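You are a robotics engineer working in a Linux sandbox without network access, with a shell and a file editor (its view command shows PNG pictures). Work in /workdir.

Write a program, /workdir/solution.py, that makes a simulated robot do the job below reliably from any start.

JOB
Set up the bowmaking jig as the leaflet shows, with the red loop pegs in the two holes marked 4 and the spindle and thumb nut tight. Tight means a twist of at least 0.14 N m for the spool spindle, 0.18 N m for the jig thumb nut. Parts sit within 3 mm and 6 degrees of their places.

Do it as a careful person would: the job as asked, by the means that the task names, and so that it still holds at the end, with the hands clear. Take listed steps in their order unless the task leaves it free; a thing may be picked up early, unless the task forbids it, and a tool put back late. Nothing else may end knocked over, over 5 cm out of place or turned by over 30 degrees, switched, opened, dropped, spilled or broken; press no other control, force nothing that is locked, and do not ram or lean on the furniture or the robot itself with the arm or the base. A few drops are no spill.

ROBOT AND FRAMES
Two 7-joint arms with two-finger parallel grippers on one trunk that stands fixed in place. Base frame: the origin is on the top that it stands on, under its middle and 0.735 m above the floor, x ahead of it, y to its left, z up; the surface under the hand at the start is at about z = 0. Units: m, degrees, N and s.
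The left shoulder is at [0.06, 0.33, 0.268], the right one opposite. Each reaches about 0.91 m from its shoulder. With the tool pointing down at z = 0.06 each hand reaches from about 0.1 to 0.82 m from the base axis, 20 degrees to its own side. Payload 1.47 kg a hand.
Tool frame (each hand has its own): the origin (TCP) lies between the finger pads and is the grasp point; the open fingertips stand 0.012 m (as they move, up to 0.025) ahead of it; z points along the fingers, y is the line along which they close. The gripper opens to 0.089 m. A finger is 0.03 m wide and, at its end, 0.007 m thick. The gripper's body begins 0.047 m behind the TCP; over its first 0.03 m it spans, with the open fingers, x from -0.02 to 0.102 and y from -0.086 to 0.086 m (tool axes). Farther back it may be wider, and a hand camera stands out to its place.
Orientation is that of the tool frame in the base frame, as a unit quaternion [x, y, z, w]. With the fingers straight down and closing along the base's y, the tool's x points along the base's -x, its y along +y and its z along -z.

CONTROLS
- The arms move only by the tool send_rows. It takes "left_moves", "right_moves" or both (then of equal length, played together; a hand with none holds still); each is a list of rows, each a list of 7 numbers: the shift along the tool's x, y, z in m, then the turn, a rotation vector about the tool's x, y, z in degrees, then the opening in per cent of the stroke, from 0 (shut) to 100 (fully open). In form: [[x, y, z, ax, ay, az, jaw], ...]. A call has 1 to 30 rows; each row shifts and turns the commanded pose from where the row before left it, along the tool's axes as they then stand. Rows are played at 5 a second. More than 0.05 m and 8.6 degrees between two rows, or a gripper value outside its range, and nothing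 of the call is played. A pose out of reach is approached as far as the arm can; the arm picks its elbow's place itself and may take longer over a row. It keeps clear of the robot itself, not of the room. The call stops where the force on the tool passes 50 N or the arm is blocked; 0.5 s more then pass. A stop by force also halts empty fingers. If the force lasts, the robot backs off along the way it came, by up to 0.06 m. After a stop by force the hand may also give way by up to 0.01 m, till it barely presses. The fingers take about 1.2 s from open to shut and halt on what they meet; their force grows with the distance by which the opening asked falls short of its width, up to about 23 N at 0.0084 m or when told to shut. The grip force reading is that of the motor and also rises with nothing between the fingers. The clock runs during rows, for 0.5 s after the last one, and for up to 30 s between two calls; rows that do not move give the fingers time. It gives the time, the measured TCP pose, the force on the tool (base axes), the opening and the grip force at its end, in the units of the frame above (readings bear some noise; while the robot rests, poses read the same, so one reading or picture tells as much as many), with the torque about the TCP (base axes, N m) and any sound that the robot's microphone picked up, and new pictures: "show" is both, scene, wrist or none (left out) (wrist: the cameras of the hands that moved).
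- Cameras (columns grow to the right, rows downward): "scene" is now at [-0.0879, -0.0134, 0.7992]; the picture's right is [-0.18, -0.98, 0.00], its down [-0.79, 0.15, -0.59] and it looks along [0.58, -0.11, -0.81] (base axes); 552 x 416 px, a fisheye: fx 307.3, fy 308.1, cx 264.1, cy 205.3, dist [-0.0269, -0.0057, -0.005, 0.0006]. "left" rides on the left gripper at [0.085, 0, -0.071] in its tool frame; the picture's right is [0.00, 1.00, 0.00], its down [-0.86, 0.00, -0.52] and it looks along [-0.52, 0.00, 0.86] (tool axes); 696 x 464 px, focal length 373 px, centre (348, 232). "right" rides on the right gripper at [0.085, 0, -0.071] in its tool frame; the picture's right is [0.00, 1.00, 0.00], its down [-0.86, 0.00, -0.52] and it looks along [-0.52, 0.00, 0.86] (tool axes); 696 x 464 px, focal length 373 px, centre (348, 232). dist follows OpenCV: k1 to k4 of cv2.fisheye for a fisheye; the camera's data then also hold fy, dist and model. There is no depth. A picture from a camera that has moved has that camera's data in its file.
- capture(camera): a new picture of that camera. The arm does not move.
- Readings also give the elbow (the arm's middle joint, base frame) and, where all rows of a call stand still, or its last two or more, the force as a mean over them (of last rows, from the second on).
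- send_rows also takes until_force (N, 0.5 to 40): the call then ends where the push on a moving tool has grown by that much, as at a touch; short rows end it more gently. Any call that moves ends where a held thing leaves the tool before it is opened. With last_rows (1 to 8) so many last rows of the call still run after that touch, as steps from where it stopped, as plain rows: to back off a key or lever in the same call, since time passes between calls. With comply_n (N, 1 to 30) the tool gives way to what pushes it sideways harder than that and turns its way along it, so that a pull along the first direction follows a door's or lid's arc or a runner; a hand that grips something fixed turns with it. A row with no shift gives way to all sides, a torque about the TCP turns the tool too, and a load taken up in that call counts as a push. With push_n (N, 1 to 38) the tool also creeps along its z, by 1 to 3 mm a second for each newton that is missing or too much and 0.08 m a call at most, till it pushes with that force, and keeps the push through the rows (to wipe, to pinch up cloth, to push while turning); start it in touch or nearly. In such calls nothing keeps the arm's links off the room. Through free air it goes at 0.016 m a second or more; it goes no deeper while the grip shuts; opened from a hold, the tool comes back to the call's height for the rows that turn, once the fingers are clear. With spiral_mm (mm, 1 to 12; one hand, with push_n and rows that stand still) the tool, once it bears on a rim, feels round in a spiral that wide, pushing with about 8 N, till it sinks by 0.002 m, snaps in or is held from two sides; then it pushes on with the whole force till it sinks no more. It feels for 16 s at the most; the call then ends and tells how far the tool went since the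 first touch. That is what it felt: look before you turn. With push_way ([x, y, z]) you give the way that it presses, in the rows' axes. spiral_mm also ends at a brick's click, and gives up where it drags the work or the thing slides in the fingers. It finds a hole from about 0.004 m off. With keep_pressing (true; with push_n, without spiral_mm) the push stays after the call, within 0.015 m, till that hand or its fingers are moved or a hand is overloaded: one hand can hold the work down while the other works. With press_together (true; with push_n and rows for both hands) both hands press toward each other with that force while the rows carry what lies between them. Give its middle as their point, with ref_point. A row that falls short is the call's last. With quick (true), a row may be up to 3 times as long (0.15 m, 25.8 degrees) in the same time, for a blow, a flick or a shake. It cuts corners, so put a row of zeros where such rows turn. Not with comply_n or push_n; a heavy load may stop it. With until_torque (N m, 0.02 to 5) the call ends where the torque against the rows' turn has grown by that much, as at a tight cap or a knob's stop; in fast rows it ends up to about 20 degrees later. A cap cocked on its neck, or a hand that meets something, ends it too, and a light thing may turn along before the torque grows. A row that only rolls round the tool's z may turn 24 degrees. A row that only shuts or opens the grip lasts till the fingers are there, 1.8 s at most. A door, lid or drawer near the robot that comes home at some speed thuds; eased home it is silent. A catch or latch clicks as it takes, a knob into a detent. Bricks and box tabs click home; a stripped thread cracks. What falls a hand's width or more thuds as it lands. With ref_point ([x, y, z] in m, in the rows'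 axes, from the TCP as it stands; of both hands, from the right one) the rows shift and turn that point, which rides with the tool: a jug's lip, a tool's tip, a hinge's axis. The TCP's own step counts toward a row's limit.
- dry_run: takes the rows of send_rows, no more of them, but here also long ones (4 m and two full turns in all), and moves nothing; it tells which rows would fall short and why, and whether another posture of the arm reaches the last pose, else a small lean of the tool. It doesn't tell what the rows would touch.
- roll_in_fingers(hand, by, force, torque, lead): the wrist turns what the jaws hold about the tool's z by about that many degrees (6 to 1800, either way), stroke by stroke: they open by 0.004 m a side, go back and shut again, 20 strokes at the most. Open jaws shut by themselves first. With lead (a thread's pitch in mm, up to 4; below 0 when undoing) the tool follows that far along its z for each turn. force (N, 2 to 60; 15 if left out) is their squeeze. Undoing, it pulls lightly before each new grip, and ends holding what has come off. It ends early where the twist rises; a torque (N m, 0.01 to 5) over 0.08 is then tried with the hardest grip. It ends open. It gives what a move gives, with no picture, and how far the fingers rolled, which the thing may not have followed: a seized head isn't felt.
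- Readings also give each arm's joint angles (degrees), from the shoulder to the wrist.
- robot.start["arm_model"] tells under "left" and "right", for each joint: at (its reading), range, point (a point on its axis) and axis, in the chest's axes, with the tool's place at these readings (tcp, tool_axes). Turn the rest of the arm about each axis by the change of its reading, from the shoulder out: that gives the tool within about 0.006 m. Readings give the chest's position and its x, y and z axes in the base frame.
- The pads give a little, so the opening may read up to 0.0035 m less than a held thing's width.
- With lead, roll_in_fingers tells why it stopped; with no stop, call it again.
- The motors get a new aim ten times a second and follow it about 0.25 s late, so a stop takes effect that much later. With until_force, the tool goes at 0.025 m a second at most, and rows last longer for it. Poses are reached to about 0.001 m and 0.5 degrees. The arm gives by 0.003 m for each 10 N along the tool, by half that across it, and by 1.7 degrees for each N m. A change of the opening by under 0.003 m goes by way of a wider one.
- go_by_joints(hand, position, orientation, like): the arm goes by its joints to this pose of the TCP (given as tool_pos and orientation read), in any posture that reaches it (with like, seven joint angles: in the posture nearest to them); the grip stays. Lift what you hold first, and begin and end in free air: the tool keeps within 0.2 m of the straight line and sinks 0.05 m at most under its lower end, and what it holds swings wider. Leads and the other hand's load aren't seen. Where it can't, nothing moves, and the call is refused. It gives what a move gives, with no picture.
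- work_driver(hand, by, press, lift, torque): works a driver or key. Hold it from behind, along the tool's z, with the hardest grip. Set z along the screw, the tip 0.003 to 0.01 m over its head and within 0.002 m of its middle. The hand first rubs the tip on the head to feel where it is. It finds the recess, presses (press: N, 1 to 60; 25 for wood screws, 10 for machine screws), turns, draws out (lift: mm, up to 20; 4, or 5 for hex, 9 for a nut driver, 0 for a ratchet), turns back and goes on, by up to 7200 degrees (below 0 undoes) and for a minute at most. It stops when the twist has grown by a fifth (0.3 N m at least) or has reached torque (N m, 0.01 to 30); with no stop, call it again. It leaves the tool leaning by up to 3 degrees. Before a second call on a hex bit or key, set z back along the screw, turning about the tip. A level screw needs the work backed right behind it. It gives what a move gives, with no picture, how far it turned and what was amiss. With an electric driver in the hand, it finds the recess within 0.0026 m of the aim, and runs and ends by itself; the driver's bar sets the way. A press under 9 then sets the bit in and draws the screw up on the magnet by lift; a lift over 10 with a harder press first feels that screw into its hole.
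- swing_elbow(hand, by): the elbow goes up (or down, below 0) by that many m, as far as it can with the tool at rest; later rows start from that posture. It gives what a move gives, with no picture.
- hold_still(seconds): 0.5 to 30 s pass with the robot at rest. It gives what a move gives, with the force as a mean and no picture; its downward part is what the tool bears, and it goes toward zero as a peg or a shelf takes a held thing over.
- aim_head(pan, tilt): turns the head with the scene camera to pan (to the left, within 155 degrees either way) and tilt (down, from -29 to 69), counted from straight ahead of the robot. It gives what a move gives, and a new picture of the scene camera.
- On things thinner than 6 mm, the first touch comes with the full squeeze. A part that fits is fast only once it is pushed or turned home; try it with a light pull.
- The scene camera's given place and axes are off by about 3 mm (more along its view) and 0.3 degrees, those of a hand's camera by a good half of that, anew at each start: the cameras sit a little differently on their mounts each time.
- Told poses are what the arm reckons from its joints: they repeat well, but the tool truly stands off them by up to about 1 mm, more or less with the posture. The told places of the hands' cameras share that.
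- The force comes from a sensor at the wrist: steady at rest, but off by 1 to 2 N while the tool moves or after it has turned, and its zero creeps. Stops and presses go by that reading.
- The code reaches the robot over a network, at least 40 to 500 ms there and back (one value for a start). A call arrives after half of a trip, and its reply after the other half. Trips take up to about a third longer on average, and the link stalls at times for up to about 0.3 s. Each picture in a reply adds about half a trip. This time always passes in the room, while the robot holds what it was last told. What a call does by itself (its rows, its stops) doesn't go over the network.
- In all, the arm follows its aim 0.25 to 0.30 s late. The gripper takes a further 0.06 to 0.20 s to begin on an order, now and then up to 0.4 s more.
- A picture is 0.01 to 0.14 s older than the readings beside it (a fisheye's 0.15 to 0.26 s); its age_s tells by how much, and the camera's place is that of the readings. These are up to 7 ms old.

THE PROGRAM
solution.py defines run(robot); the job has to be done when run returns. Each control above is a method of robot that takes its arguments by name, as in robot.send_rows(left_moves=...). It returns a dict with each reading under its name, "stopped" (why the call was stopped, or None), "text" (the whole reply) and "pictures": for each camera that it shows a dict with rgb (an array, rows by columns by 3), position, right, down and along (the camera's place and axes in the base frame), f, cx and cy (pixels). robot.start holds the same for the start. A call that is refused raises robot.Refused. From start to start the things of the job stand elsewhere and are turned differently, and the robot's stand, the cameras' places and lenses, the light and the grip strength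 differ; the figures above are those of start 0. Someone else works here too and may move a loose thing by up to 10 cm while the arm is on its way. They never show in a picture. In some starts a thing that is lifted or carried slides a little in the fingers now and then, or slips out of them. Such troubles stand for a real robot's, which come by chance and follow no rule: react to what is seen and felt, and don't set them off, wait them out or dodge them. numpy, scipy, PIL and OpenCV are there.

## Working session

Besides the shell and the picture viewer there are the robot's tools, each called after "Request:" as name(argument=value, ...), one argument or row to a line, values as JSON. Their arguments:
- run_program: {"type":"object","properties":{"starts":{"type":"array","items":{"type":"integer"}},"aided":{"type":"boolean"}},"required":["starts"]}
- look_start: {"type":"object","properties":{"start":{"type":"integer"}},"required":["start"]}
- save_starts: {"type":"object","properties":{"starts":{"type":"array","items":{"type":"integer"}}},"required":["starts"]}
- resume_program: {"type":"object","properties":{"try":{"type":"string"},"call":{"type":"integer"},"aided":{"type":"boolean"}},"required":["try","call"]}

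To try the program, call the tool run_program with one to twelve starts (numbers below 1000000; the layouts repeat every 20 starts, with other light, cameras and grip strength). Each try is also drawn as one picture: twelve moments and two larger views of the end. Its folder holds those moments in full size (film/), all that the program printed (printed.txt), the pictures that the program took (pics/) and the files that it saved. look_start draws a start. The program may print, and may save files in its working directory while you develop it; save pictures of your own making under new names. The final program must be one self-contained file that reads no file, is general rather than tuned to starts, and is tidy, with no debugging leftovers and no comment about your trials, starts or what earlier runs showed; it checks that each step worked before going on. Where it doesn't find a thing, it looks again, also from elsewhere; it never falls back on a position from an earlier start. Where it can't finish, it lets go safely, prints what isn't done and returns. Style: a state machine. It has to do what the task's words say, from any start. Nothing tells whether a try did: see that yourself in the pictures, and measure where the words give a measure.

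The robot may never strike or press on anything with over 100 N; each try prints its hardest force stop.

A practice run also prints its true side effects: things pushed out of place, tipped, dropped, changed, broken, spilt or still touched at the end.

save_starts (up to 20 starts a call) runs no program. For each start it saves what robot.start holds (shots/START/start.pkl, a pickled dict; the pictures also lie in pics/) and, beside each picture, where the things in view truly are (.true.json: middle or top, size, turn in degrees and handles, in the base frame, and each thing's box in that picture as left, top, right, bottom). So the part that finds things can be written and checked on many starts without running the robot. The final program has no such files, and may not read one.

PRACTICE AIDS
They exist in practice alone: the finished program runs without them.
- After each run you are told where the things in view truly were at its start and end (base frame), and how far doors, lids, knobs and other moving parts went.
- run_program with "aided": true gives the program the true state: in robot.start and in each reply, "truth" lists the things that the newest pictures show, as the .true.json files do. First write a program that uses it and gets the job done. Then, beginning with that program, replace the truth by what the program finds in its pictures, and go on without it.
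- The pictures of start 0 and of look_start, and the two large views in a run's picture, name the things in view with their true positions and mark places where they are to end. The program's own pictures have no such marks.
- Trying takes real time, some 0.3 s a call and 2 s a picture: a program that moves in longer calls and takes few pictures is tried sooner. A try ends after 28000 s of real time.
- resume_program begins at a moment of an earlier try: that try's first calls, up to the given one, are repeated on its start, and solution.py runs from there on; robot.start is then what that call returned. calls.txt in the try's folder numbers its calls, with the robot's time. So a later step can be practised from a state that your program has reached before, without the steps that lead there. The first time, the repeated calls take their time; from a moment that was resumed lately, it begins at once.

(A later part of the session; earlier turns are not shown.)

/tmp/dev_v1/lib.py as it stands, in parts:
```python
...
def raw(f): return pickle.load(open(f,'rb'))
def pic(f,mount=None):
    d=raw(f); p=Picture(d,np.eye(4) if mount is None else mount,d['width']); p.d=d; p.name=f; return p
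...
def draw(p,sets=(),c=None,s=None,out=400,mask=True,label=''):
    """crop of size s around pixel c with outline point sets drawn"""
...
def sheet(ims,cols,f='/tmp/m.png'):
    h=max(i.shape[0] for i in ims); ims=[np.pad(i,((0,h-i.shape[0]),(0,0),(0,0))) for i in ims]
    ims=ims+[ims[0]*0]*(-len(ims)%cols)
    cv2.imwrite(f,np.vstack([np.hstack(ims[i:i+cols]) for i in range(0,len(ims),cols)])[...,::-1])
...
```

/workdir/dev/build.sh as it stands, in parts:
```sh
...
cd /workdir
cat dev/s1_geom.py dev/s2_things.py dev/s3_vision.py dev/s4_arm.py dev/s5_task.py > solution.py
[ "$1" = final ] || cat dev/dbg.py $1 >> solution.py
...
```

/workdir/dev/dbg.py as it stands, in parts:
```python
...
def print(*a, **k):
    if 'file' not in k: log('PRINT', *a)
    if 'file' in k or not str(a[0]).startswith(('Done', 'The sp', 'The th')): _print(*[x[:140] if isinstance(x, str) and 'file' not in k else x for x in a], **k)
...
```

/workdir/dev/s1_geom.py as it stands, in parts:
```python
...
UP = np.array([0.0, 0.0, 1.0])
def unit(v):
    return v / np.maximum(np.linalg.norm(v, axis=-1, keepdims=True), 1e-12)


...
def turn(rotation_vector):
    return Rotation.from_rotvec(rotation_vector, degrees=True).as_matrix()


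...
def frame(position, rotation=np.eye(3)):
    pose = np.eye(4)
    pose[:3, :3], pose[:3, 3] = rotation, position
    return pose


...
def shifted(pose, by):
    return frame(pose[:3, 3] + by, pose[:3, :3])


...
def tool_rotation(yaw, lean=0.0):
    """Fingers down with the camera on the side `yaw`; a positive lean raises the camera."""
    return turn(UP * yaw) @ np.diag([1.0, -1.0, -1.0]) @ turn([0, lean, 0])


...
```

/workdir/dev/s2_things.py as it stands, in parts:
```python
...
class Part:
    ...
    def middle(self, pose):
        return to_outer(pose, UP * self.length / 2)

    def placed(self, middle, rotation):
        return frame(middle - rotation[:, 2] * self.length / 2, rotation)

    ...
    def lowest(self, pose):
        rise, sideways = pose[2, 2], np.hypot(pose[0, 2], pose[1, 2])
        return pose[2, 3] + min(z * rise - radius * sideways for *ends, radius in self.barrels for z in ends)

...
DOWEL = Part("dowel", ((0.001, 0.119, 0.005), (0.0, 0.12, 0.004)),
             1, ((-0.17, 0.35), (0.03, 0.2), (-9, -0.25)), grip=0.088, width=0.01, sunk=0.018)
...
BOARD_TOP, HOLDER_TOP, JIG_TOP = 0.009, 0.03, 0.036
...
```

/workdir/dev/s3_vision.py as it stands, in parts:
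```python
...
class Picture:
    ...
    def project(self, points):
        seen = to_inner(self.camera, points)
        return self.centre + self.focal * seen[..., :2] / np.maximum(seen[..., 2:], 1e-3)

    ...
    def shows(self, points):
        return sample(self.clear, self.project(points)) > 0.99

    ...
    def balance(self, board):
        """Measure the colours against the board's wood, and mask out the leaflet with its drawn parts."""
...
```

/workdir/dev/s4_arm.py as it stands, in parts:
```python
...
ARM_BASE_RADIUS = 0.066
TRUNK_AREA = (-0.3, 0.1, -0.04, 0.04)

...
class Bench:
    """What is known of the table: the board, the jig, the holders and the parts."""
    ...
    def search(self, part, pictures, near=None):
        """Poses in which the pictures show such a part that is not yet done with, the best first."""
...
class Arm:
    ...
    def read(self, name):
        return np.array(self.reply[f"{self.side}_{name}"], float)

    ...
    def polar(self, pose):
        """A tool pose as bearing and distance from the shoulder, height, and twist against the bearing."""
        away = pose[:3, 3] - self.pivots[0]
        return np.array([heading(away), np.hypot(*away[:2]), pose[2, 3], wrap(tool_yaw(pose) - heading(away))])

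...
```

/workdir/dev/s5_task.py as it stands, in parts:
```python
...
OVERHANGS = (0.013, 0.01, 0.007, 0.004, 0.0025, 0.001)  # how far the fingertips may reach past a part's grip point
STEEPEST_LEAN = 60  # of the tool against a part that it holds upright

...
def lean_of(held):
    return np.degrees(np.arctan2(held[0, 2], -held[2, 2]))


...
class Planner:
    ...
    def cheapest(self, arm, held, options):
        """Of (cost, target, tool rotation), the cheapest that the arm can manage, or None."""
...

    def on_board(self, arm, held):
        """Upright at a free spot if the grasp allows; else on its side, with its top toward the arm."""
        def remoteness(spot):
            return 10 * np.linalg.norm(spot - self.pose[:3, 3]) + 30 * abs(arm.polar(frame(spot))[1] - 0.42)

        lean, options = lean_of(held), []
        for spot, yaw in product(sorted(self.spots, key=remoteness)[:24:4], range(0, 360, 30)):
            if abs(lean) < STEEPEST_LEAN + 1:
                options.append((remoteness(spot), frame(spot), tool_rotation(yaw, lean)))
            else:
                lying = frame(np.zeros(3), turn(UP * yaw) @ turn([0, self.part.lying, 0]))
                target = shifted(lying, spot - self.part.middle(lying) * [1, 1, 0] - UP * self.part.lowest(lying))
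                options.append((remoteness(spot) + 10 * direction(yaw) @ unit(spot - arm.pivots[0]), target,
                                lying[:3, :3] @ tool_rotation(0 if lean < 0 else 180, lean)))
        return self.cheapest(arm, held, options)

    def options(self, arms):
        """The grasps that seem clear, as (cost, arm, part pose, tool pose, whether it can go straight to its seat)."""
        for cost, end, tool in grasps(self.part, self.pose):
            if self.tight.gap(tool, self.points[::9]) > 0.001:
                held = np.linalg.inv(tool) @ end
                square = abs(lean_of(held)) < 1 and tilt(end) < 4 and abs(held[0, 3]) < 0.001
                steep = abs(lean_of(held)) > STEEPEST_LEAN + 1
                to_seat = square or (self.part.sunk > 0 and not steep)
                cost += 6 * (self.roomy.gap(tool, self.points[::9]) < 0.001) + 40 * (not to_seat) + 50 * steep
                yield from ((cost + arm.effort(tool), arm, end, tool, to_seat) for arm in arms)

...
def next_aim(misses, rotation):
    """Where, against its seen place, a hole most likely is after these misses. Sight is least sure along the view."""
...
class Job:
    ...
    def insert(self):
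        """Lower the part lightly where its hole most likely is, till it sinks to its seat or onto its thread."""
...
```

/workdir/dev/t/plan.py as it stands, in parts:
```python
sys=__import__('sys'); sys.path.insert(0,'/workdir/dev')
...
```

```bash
        print("Not done: " + "; ".join(undone) + "." if undone else "The jig is set up.")
        return State.END


def run(robot):
    Job(robot).run()
E
python3 - <<'E'
def sub(f,a,b):
    s=open(f).read(); assert s.count(a)==1,(f,a,s.count(a)); open(f,'w').write(s.replace(a,b))
f='/workdir/dev/s4_arm.py'
sub(f,'''    def roll(self''','''    def release(self):
        """Lower what is held till it rests, let go and draw the hand up."""
        if self.load:
            self.feel_to(shifted(self.pose, -UP * self.pose[2, 3]), stride=0.003)
        self.let_go()
        self.move(at_least(self.pose, FLIGHT_HEIGHT), stride=0.02)

    def roll(self''')
sub(f,'''        self.opening = float(np.clip(opening, 0.0, STROKE))
        self.send(self.rows([self.pose], 1.0))
''','''        opening = float(np.clip(opening, 0.0, STROKE))
        if opening != self.opening:
            self.opening = opening
            self.send(self.rows([self.pose], 1.0))
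''')
f='/workdir/dev/s2_things.py'
sub(f,"STROKE = 0.089\n","STROKE = 0.089\nPALM = 0.046  # behind the TCP\n")
sub(f,"(-0.077, -0.046))","(-0.077, -PALM))")
sub(f,'''    def lowest(self''','''    def same_pose(self, a, b):
        crossing = np.linalg.norm(np.cross(a[:3, 2], b[:3, 2]))
        return np.linalg.norm(self.middle(a) - self.middle(b)) < 0.004 and crossing * self.length < 0.006

    def lowest(self''')
f='/workdir/dev/s1_geom.py'
sub(f,'''def tilt(pose):''','''def alike(a, b, shift, degrees):
    return distance(a, b) < shift and np.linalg.norm(step_between(a, b)[3:]) < degrees


def tilt(pose):''')
f='/workdir/dev/s5_task.py'
sub(f,'''        tried = any(arm is other and distance(tool, bad) < 0.02 and np.linalg.norm(step_between(tool, bad)[3:]) < 25
                    for other, bad in self.shunned)
''','''        tried = any(arm is other and alike(tool, bad, 0.02, 25) for other, bad in self.shunned)
''')
sub(f,'''        if self.bench and (self.rough_jig is None or all(same_place(arm.jig, self.rough_jig) for arm in self.arms)):
            return State.TAKE_STOCK
        return State.CALIBRATE
''','''        if self.bench is None:
            return State.CALIBRATE
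        unmoved = self.rough_jig is None or all(alike(arm.jig, self.rough_jig, 0.003, 0.8) for arm in self.arms)
        return State.TAKE_STOCK if unmoved else State.CALIBRATE
''')
sub(f,'''        if not self.sight(self.close_ups + [arm.look(self.bench.board)]) or not same_pose(part, self.sighting, plan.pose):
''','''        if not (self.sight(self.close_ups + [arm.look(self.bench.board)]) and part.same_pose(self.sighting, plan.pose)):
''')
sub(f,'''        first = self.view(part.middle(self.sighting), 0.3)
''','''        arm.set_opening(STROKE)
        first = self.view(part.middle(self.sighting), 0.3)
''')
E
cat > dev/dbg.py <<'E'


# ---- development wrapper (not part of the final program)
import pickle, time, io, os
np.set_printoptions(suppress=True, linewidth=200)
_LOG = open('log.txt', 'w')
_KIND = {'tall dowel': DOWEL, 'loop peg': PEG, 'spool spindle': SPINDLE, 'wide ribbon spool': SPOOL, 'tension washer': WASHER, 'jig thumb nut': NUT}
_S = dict(n=0, truth=None, t=0, calls=0, job=None, hook=None)
def log(*a): print(f"[{_S['t']:.0f}s c{_S['calls']}]", *a, file=_LOG, flush=True)
_print = print
def print(*a, **k):
    if 'file' not in k: log('PRINT', *a)
    if 'file' in k or not str(a[0]).startswith(('Done', 'The sp', 'The th')): _print(*[x[:140] if isinstance(x, str) and 'file' not in k else x for x in a], **k)
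class _Robot:
    def __init__(s, r): s.r = r; s.start = r.start; s.Refused = r.Refused
    def __getattr__(s, n):
        def f(**k):
            rep = getattr(s.r, n)(**k); _S['calls'] += 1; _S['t'] = rep.get('time', _S['t'])
            if n == 'capture': _S['truth'] = rep.get('truth'); _S['data'] = rep['pictures'][k['camera']]
            if n == 'roll_in_fingers': log('  roll', k['torque'], [l for l in rep['text'].split('\n') if l.startswith(('fingers', 'stopped', 'strokes'))], rep[k['hand'] + '_tool_pos'], 'J7', rep[k['hand'] + '_joint angles'][6])
            if 'left_elbow' in rep and rep['left_elbow'][1] > 0.455 and _S['calls'] > 8: log('  ELBOW', rep['left_elbow'], rep['left_joint angles'])
            odd = [l[:90] for l in rep.get('text', '').split('\n') if any(w in l for w in ('sound', 'thud', 'click', 'crack', 'heard', 'slid', 'slip'))]
            if odd and n != 'roll_in_fingers' or any('crack' in l for l in odd): log('  NOTE', odd)
            return rep
        return f
def _true(part, near):
    ts = [t for t in _S['truth'] or [] if _KIND.get(t['name']) is part]
    if not ts: return ''
    t = min(ts, key=lambda t: np.linalg.norm(t['centre'] - near)); return f"e-t {((near - t['centre']) * 1000).round(1)} tilt {t['tilt']}"
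def _wrap(cls, name, after):
    f = getattr(cls, name)
    def g(self, *a, **k):
        t = time.process_time(); r = f(self, *a, **k); after(self, a, k, r, time.process_time() - t); return r
    setattr(cls, name, g)
def _look(arm, a, k, r, dt):
    _S['n'] += 1; j = _S['job']; r.n = _S['n']
    pickle.dump(dict(_S['data'], truth=_S['truth'], tool=arm.pose, width=arm.width, side=arm.side, mount=arm.mount, jig=arm.jig, held=arm.held, state=_S['state'],
                     step=j.bench and j.step and STEPS.index(j.step), board=j.bench and j.bench.board), open(f"p{_S['n']:03}.pkl", 'wb'))
    log(f"  look p{_S['n']:03}", arm.side, arm.pose[:3, 3].round(3), 'J', arm.read('joint angles').round(0).astype(int))
_wrap(Arm, 'look', _look)
_wrap(Arm, 'feel_to', lambda arm, a, k, r, dt: r and log('  touch', ((arm.pose[:3, 3] - a[0][:3, 3]) * 1000).round(1), 'z', arm.pose[2, 3].round(4), 'foot', arm.load and (_S['job'].foot() * 1000).round(1), 'F', arm.read('wrist_force')))
_wrap(Arm, 'set_opening', lambda arm, a, k, r, dt: a[0] == 0 and log('  shut', arm.width, arm.read('grip_force')))
_wrap(Bench, 'search', lambda b, a, k, r, dt: log('  search', a[0].name, _S.pop('found', ''), [f"{a[0].middle(p).round(3)} t{tilt(p):.0f} {_true(a[0], a[0].middle(p))}" for p in r], f'{dt:.1f}s'))
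_wrap(Planner, 'plan', lambda s, a, k, r, dt: log('  plan', r and (r.arm.side, f'yaw {tool_yaw(r.grasp):.0f} tilt {180 - tilt(r.grasp):.0f}', 'grip', (to_inner(r.grasp, to_outer(r.pose, UP * s.part.grip)) * 1000).round().tolist(), bool(r.to_seat), r.target[:3, 3].round(3).tolist(), f'yaw {tool_yaw(frame(UP, r.rotation)):.0f} tilt {180 - tilt(frame(UP, r.rotation)):.0f}'), f'{dt:.1f}s'))
_wrap(Job, 'watch_load', lambda j, a, k, r, dt: log('  held', (j.arm.held[:3, 3] * 1000).round(1), f'lean {lean_of(j.arm.held):.1f}', _true(j.arm.load, j.arm.load.middle(j.arm.pose @ j.arm.held))))
_wrap(Job, 'follow_jig', lambda j, a, k, r, dt: log('  jig', _S.pop('jf'), (j.arm.jig[:3, 3] * 1000).round(1), round(heading(j.arm.jig[:, 0]), 2)))
_wrap(Job, 'seated', lambda j, a, k, r, dt: log('  seated', a[0].part.name, r, 'q', round(float(_S['bf'][1]), 2), ((_S['bf'][0] - a[0].pose(j.arm.jig))[:3, 3] * 1000).round(1), _true(a[0].part, a[0].part.middle(a[0].pose(j.arm.jig)))))
_wrap(Job, 'calibrate', lambda j, a, k, r, dt: [log('  cal', m.side, (m.jig[:3, 3] * 1000).round(1), (m.mount[:3, 3] * 1000).round(1)) for m in j.arms])
_REG = {id(o): i for i, o in enumerate([*STEPS, *_KIND.values(), Arm, Bench, Plan, Job])}
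_OBJ = [*STEPS, *_KIND.values(), Arm, Bench, Plan, Job]
class _P(pickle.Pickler):
    def persistent_id(s, o):
        if isinstance(o, _Robot): return 'robot'
        if isinstance(o, Picture): return 'none'
        return _REG.get(id(o))
def _save(job, s):
    if s.name in ('CHOOSE', 'MEASURE', 'SCREW', 'TIGHTEN', 'CHECK', 'RECOVER', 'SET_DOWN', 'LOCATE'):
        for a in job.arms: a.reply = {k: v for k, v in a.reply.items() if k not in ('pictures', 'truth')}
        _P(open(f"st_{_S['calls']:04}_{s.name}.pk", 'wb')).dump(job)
def _load(f, robot):
    class U(pickle.Unpickler):
        def persistent_load(s, p): return robot if p == 'robot' else None if p == 'none' else _OBJ[p]
    return U(open(f, 'rb')).load()
for _s in State:
    if _s is not State.END:
        def _mk(f, s):
            def g(self):
                _S['state'] = s.name; log(s.name, self.bench and self.step and self.step.part.name or ''); _save(self, s)
                if _S['hook']: _S['hook'](self, s)
                return f(self)
            return g
        setattr(Job, _s.name.lower(), _mk(getattr(Job, _s.name.lower()), _s))
_fj, _fp, _bf = fit_jig, find_parts, best_fit
def fit_jig(*a, **k):
    r = _fj(*a, **k); _S['jf'] = round(r[1], 2)
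    if len(a[0]) > 1 or r[1] < 0.3: log(f'  jigfit {r[1]:.2f}')
    return r
def find_parts(*a, **k):
    r = _fp(*a, **k); _S['found'] = [round(float(q), 2) for p, q in r]; return r
def best_fit(*a, **k):
    r = _S['bf'] = _bf(*a, **k); return r
def _go(job, state):
    while state is not State.END:
        try: state = getattr(job, state.name.lower())()
        except (Trouble, job.robot.Refused) as trouble:
            print(f"{state.name}: {trouble}"); state = job.setback(State.RECOVER)
def run(robot):
    _S['job'] = Job(_Robot(robot)); _S['job'].run()
E
dev/build.sh && sed -i 's/b.note(P,\[P.placed(np.array(t\[.centre.\]),turn(\[0,-t\[.tilt.\],0\]))\])/b.note(P,b.loose[P]+[P.placed(np.array(t["centre"]),turn([0,-t["tilt"],0]))])/; s/viewpoints(p.arm,st.part.middle(pose),b.relief(0.012),0.3)/viewpoints(p.arm,b,st.part.middle(pose),0.3)/' dev/t/plan.py && python3 dev/t/tilted.py && (python3 dev/t/plan.py 0 1 4 6 8 > /tmp/p1 & python3 dev/t/plan.py 11 13 16 19 > /tmp/p2; wait; cat /tmp/p1 /tmp/p2)
```

```text
25 spool [0.148, -0.134, 0.027] 14 est [ 0.1487 -0.1327  0.0276] 15 179 lowest 0.0002 edge x 0.162
    ('left', -1, 15, array([-0., -0.,  9.]), False, np.float64(0.0134))
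68 washer [0.204, 0.018, 0.011] 25 est [0.205  0.0172 0.0114] 25 -178 lowest 0.0003 edge x 0.211
    ('right', 2, 5, array([11., -0., 23.]), False, np.float64(0.001))
11 nut [0.156, -0.036, 0.013] 42 est [ 0.1569 -0.0352  0.0119] 36 -180 lowest -0.0005 edge x 0.161
    ('right', 12, 13, array([11., -0., 24.]), False, np.float64(0.0029))
0 dowe l -15/0 g0,12>0/0 | dowe l 0/0 g-6,12>0/0 | loop r 60/0 g0,12>0/0 | loop l -30/0 g0,12>0/0 | spin r 0/0 g0,12>0/0 | spoo r 30/0 g0,9>0/0 | wash r 15/0 g0,22>0/0 | thum r 0/0 g0,21>0/0
1 dowe l -15/0 g0,12>0/0 | dowe l -15/0 g-6,12>0/0 | loop r 60/0 g0,12>0/0 | loop l -45/0 g0,12>0/0 | spin r 75/0 g0,12>0/0 | spoo r -30/0 g0,9>0/0 | wash l 0/0 g-11,22>TABLE[ 0.26 -0.04]t0 -60/0 | thum l -75/0 g0,21>0/0
4 dowe l -15/0 g0,12>0/0 | dowe l -15/0 g-6,12>0/0 | loop r 60/0 g0,12>0/0 | loop l -45/0 g0,12>0/0 | spin l -75/0 g0,12>0/0 | spoo r -15/0 g0,9>0/0 | wash l -180/24 g0,22>TABLE[ 0.24 -0.06]t0 -60/0 | thum l -30/0 g0,21>0/0
6 dowe l -15/0 g0,12>0/0 | dowe l 0/0 g-6,12>0/0 | loop r 60/0 g0,12>0/0 | loop l -30/0 g0,12>0/0 | spin l 0/56 g-11,15>TABLE[ 0.24 -0.03]t0 -90/45 | spoo r 15/0 g0,9>0/0 | wash r 75/0 g0,22>0/0 | thum l -75/0 g0,21>0/0
8 dowe l 0/0 g0,12>0/0 | dowe l 0/0 g-6,12>0/0 | loop l -30/0 g0,12>0/0 | loop l -15/0 g0,12>0/0 | spin r 75/0 g0,12>0/0 | spoo r 0/0 g0,9>0/0 | wash r 0/5 g11,23>TABLE[0.29 0.  ]t0 90/30 | thum r 45/0 g0,21>0/0
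11 dowe l 0/0 g0,12>0/0 | dowe l 0/0 g-6,12>0/0 | loop r 75/0 g0,12>0/0 | loop l -30/0 g0,12>0/0 | spin r 0/0 g0,12>0/0 | spoo r 15/0 g0,9>0/0 | wash r 0/0 g0,22>0/0 | thumb nut NONE [ 0.16 -0.04  0.01] 1s
13 dowe l -15/0 g0,12>0/0 | dowe l 0/0 g-6,12>0/0 | loop r 60/0 g0,12>0/0 | loop l -30/0 g0,12>0/0 | spin r -15/0 g0,12>0/0 | spoo r 60/0 g0,9>0/0 | wash r 30/0 g0,22>0/0 | thum r 60/0 g0,21>0/0
16 dowe l 0/0 g0,12>0/0 | dowe l 15/0 g-6,12>0/0 | loop l -30/0 g0,12>0/0 | loop l -15/15 g0,12>0/15 | spin r 60/0 g0,12>0/0 | spoo l -75/0 g0,9>0/0 | wash r 75/0 g0,22>0/0 | thum r 75/0 g0,21>0/0
19 dowe l -15/0 g0,12>0/0 | dowe l -15/0 g-6,12>0/0 | loop r 60/0 g0,12>0/0 | loop l -45/0 g0,12>0/0 | spin r -15/0 g0,12>0/0 | spoo r 60/0 g0,9>0/0 | wash l -75/0 g0,22>0/0 | thum r -15/15 g6,22>TABLE[ 0.46 -0.42]t0 0/15
```

```bash
cd /workdir && ls runs/012_start1/film | head -20; cat > /tmp/a.py <<'E'
import sys; sys.path.insert(0,'/workdir/dev')
from lib import *
ims=[]
for r in ('012_start0','012_start1'):
  c=[]
  for f in sorted(glob.glob(f'/workdir/runs/{r}/p*.pkl')):
    d=raw(f); p=pic(f,d['mount']); u=p.project(np.array([[0.03,0,0.05]]))[0]
    if 60<u[0]<636 and 60<u[1]<400 and p.shows(np.array([[0.03,0,0.05]]))[0]: c.append((np.linalg.norm(u-p.centre),f,p))
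  c.sort(key=lambda x:x[0])
  for _,f,p in c[:6:2]:
    z=np.arange(0,.3,.01)[:,None]*UP
    ims.append(draw(p,[z+[0.1,0.04,0],z+[0.1,-0.04,0],z+[0,0,0],z+[0.05,0,0]],out=520,label=f[-16:]))
sheet(ims,3)
E
python3 /tmp/a.py
```

```text
00_0s.png
01_40s.png
02_82s.png
03_159s.png
04_254s.png
05_379s.png
06_584s.png
07_803s.png
08_1111s.png
09_1301s.png
10_1535s.png
11_1750s.png
```

View /tmp/m.png

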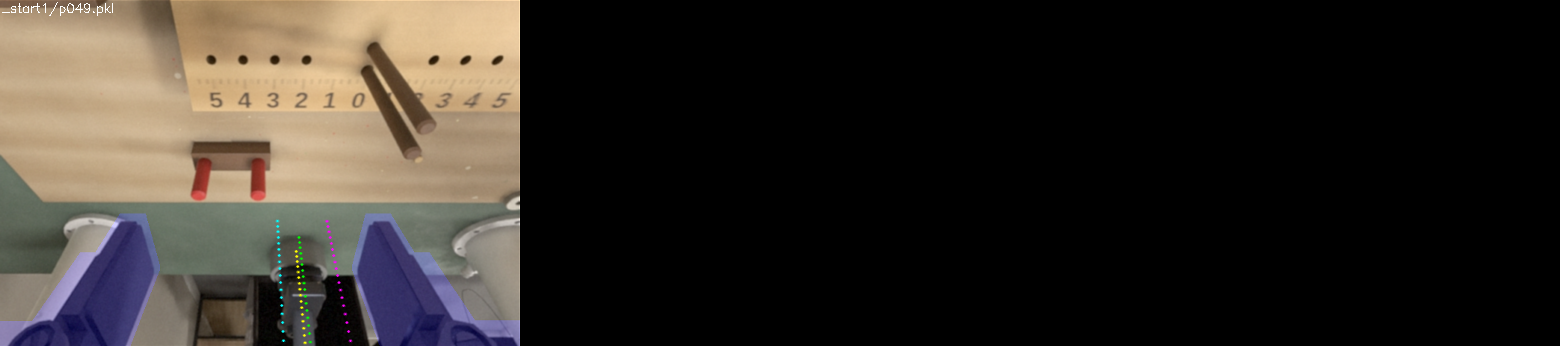

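View /workdir/runs/012_start1/film/05_379s.png

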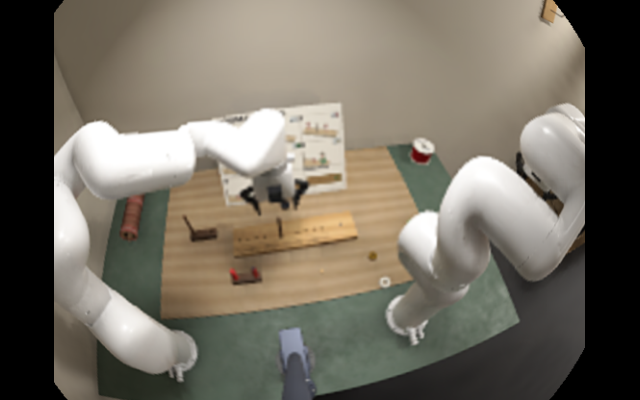

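```bash
cd /workdir && sed -i 's/TRUNK_AREA = (-0.3, 0.1, -0.04, 0.04)/TRUNK_AREA = (-0.3, 0.06, -0.04, 0.04)/' dev/s4_arm.py && python3 dev/t/tilted.py && (python3 dev/t/plan.py 6 8 5 > /tmp/p1 & python3 dev/t/plan.py 11 19 > /tmp/p2; wait; cat /tmp/p1 /tmp/p2 | cut -d'|' -f5-)
cat > /tmp/a.py <<'E'
import sys; sys.path.insert(0,'/workdir/dev')
from lib import *
run='/workdir/runs/012_start1/'
for ns in ((13,14,15,16,17,18),(19,20),(27,28),(27,28,29),(36,37)):
    ps=[]
    for n in ns:
        d=raw(run+f'p{n:03}.pkl'); p=pic(run+f'p{n:03}.pkl',d['mount']); p.balance(d['board']); ps.append(p)
    b=Bench(d['board']); t=time.time(); seen=b.search(DOWEL,ps,near=np.array([.43,.2,.07])); print(ns,[DOWEL.middle(s).round(4) for s in seen],time.time()-t)
r=tool_rotation(0); ms=[]
for i in range(14): ms.append(next_aim(ms,r))
print((np.array(ms)[:,:2]*1000).round(1).tolist())
h=np.linalg.inv(frame(UP,tool_rotation(30,20)))@frame(UP*0); print(lean_of(h), turn([0,180-lean_of(h),0])[:,2], h[:3,2])
E
python3 /tmp/a.py
```

```text
25 spool [0.148, -0.134, 0.027] 14 est [ 0.1487 -0.1327  0.0276] 15 179 lowest 0.0002 edge x 0.162
    ('left', -1, 15, array([-0., -0.,  9.]), False, np.float64(0.0134))
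68 washer [0.204, 0.018, 0.011] 25 est [0.205  0.0172 0.0114] 25 -178 lowest 0.0003 edge x 0.211
    ('right', 2, 10, array([ 6., -0., 23.]), False, np.float64(0.0022))
11 nut [0.156, -0.036, 0.013] 42 est [ 0.1569 -0.0352  0.0119] 36 -180 lowest -0.0005 edge x 0.161
    ('left', -13, 10, array([11.,  0., 22.]), False, np.float64(0.002))
 spin l 0/56 g-11,15>TABLE[ 0.24 -0.03]t0 -90/45 | spoo r 15/0 g0,9>0/0 | wash r 75/0 g0,22>0/0 | thum l -75/0 g0,21>0/0
 spin r 75/0 g0,12>0/0 | spoo r 0/0 g0,9>0/0 | wash r 0/10 g11,22>TABLE[0.29 0.02]t0 60/15 | thum r 45/0 g0,21>0/0
 spin r 0/0 g0,12>0/0 | spoo l 0/14 g0,9>TABLE[ 0.24 -0.06]t0 -60/0 | wash r 15/0 g0,22>0/0 | thum r 75/0 g0,21>0/0
 spin r 0/0 g0,12>0/0 | spoo r 15/0 g0,9>0/0 | wash r 0/0 g0,22>0/0 | thumb nut NONE [ 0.16 -0.04  0.01] 2s
 spin r -15/0 g0,12>0/0 | spoo r 60/0 g0,9>0/0 | wash l -75/0 g0,22>0/0 | thum r -15/15 g6,22>TABLE[ 0.46 -0.42]t0 0/15
(13, 14, 15, 16, 17, 18) [array([0.4292, 0.2612, 0.072 ]), array([0.4303, 0.2013, 0.0848])] 6.481581926345825
(19, 20) [array([0.4291, 0.2606, 0.0714]), array([0.4276, 0.1952, 0.0714])] 1.4459750652313232
(27, 28) [array([0.429 , 0.2603, 0.0714]), array([0.4282, 0.1982, 0.0702])] 2.5642480850219727
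(27, 28, 29) [array([0.4293, 0.2609, 0.0719]), array([0.4295, 0.2012, 0.0715])] 4.537829399108887
(36, 37) [array([0.4279, 0.2592, 0.0701]), array([0.4281, 0.1979, 0.07  ])] 2.278984785079956
[[0.0, 0.0], [-1.0, 0.0], [1.0, 0.0], [0.0, -0.8], [0.0, 0.8], [-1.8, -0.2], [1.8, -0.2], [-1.2, 1.0], [1.2, 1.0], [-1.0, -1.0], [1.0, -1.0], [-2.4, 0.6], [2.4, 0.6], [0.0, 1.6]]
20.0 [ 0.34202014  0.         -0.93969262] [ 0.34202014  0.         -0.93969262]
```

```bash
cd /workdir && cat > dev/ed.py <<'E'
def sub(f,a,b):
    f='/workdir/dev/'+f; s=open(f).read(); assert s.count(a)==1,(f,a,s.count(a)); open(f,'w').write(s.replace(a,b))
def between(f,a,b,new):
    f='/workdir/dev/'+f; s=open(f).read(); assert s.count(a)==1,(f,a,s.count(a)); i=s.index(a); j=s.index(b,i) if b else len(s); open(f,'w').write(s[:i]+new+s[j:])
G,T,V,A,K='s1_geom.py','s2_things.py','s3_vision.py','s4_arm.py','s5_task.py'
E
python3 - <<'E'
import sys; sys.path.insert(0,'/workdir/dev')
from ed import *
between(K,'    def on_board(','    def options(','''    def on_board(self, arm, held):
        """At a free spot: a ring so that it settles flat, a rod upright or else lying with its top toward the arm."""
        def remoteness(spot):
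            return 10 * np.linalg.norm(spot - self.pose[:3, 3]) + 30 * abs(arm.polar(frame(spot))[1] - 0.42)

        part, lean, options = self.part, lean_of(held), []
        if part.bore:
            slant = np.clip(lean, -45, 45)
        else:
            slant = np.sign(lean) * part.lying if abs(lean) > STEEPEST_LEAN else 0.0
        for spot, yaw in product(sorted(self.spots, key=remoteness)[:24:4], range(0, 360, 30)):
            rotation = tool_rotation(yaw, lean - slant)
            pose = part.placed(spot, rotation @ held[:3, :3])
            cost = remoteness(spot) + 10 * pose[:2, 2] @ unit((spot - arm.pivots[0])[:2]) * (not part.bore)
            options.append((cost, shifted(pose, UP * (BOARD_TOP - part.lowest(pose))), rotation))
        return self.cheapest(arm, held, options)

''')
sub(K,"steep = abs(lean_of(held)) > STEEPEST_LEAN + 1","steep = abs(lean_of(held)) > STEEPEST_LEAN")
sub(K,"STEEPEST_LEAN = 60 ","STEEPEST_LEAN = 65 ")
E
dev/build.sh; python3 dev/t/tilted.py && (python3 dev/t/plan.py 6 8 5 > /tmp/p1 & python3 dev/t/plan.py 11 19 4 > /tmp/p2; wait; cat /tmp/p1 /tmp/p2 | cut -d'|' -f5-)
(nohup sh -c 'while true; do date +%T; free -m | sed -n 2p; ps -eo pcpu,rss,cmd --sort=-rss | head -4 | cut -c1-100; sleep 120; done' > /tmp/mon.txt 2>&1 &)
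```

```text
25 spool [0.148, -0.134, 0.027] 14 est [ 0.1487 -0.1327  0.0276] 15 179 lowest 0.0002 edge x 0.162
    ('left', -1, 15, array([-0., -0.,  9.]), False, np.float64(0.0134))
68 washer [0.204, 0.018, 0.011] 25 est [0.205  0.0172 0.0114] 25 -178 lowest 0.0003 edge x 0.211
    ('right', 2, 10, array([-0.,  0., 23.]), False, np.float64(0.0025))
11 nut [0.156, -0.036, 0.013] 42 est [ 0.1569 -0.0352  0.0119] 36 -180 lowest -0.0005 edge x 0.161
    ('left', 0, 6, array([-0., -0., 24.]), False, np.float64(0.0018))
 spin l 0/56 g-11,15>TABLE[ 0.24 -0.03]t0 -90/45 | spoo r 15/0 g0,9>0/0 | wash r 75/0 g0,22>0/0 | thum l -75/0 g0,21>0/0
 spin r 75/0 g0,12>0/0 | spoo r 0/0 g0,9>0/0 | wash r 0/10 g0,23>TABLE[0.29 0.  ]t15 60/0 | thum r 45/0 g0,21>0/0
 spin r 0/0 g0,12>0/0 | spoo l 0/14 g0,9>TABLE[ 0.24 -0.06]t0 -60/0 | wash r 15/0 g0,22>0/0 | thum r 75/0 g0,21>0/0
 spin r 0/0 g0,12>0/0 | spoo r 15/0 g0,9>0/0 | wash r 0/0 g0,22>0/0 | thum l 0/3 g6,22>TABLE[ 0.26 -0.04]t45 -90/0
 spin r -15/0 g0,12>0/0 | spoo r 60/0 g0,9>0/0 | wash l -75/0 g0,22>0/0 | thum r -15/15 g6,22>TABLE[ 0.46 -0.42]t15 0/0
 spin l -75/0 g0,12>0/0 | spoo r -15/0 g0,9>0/0 | wash l -180/24 g0,22>TABLE[ 0.24 -0.06]t0 -60/0 | thum l -30/0 g0,21>0/0
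```

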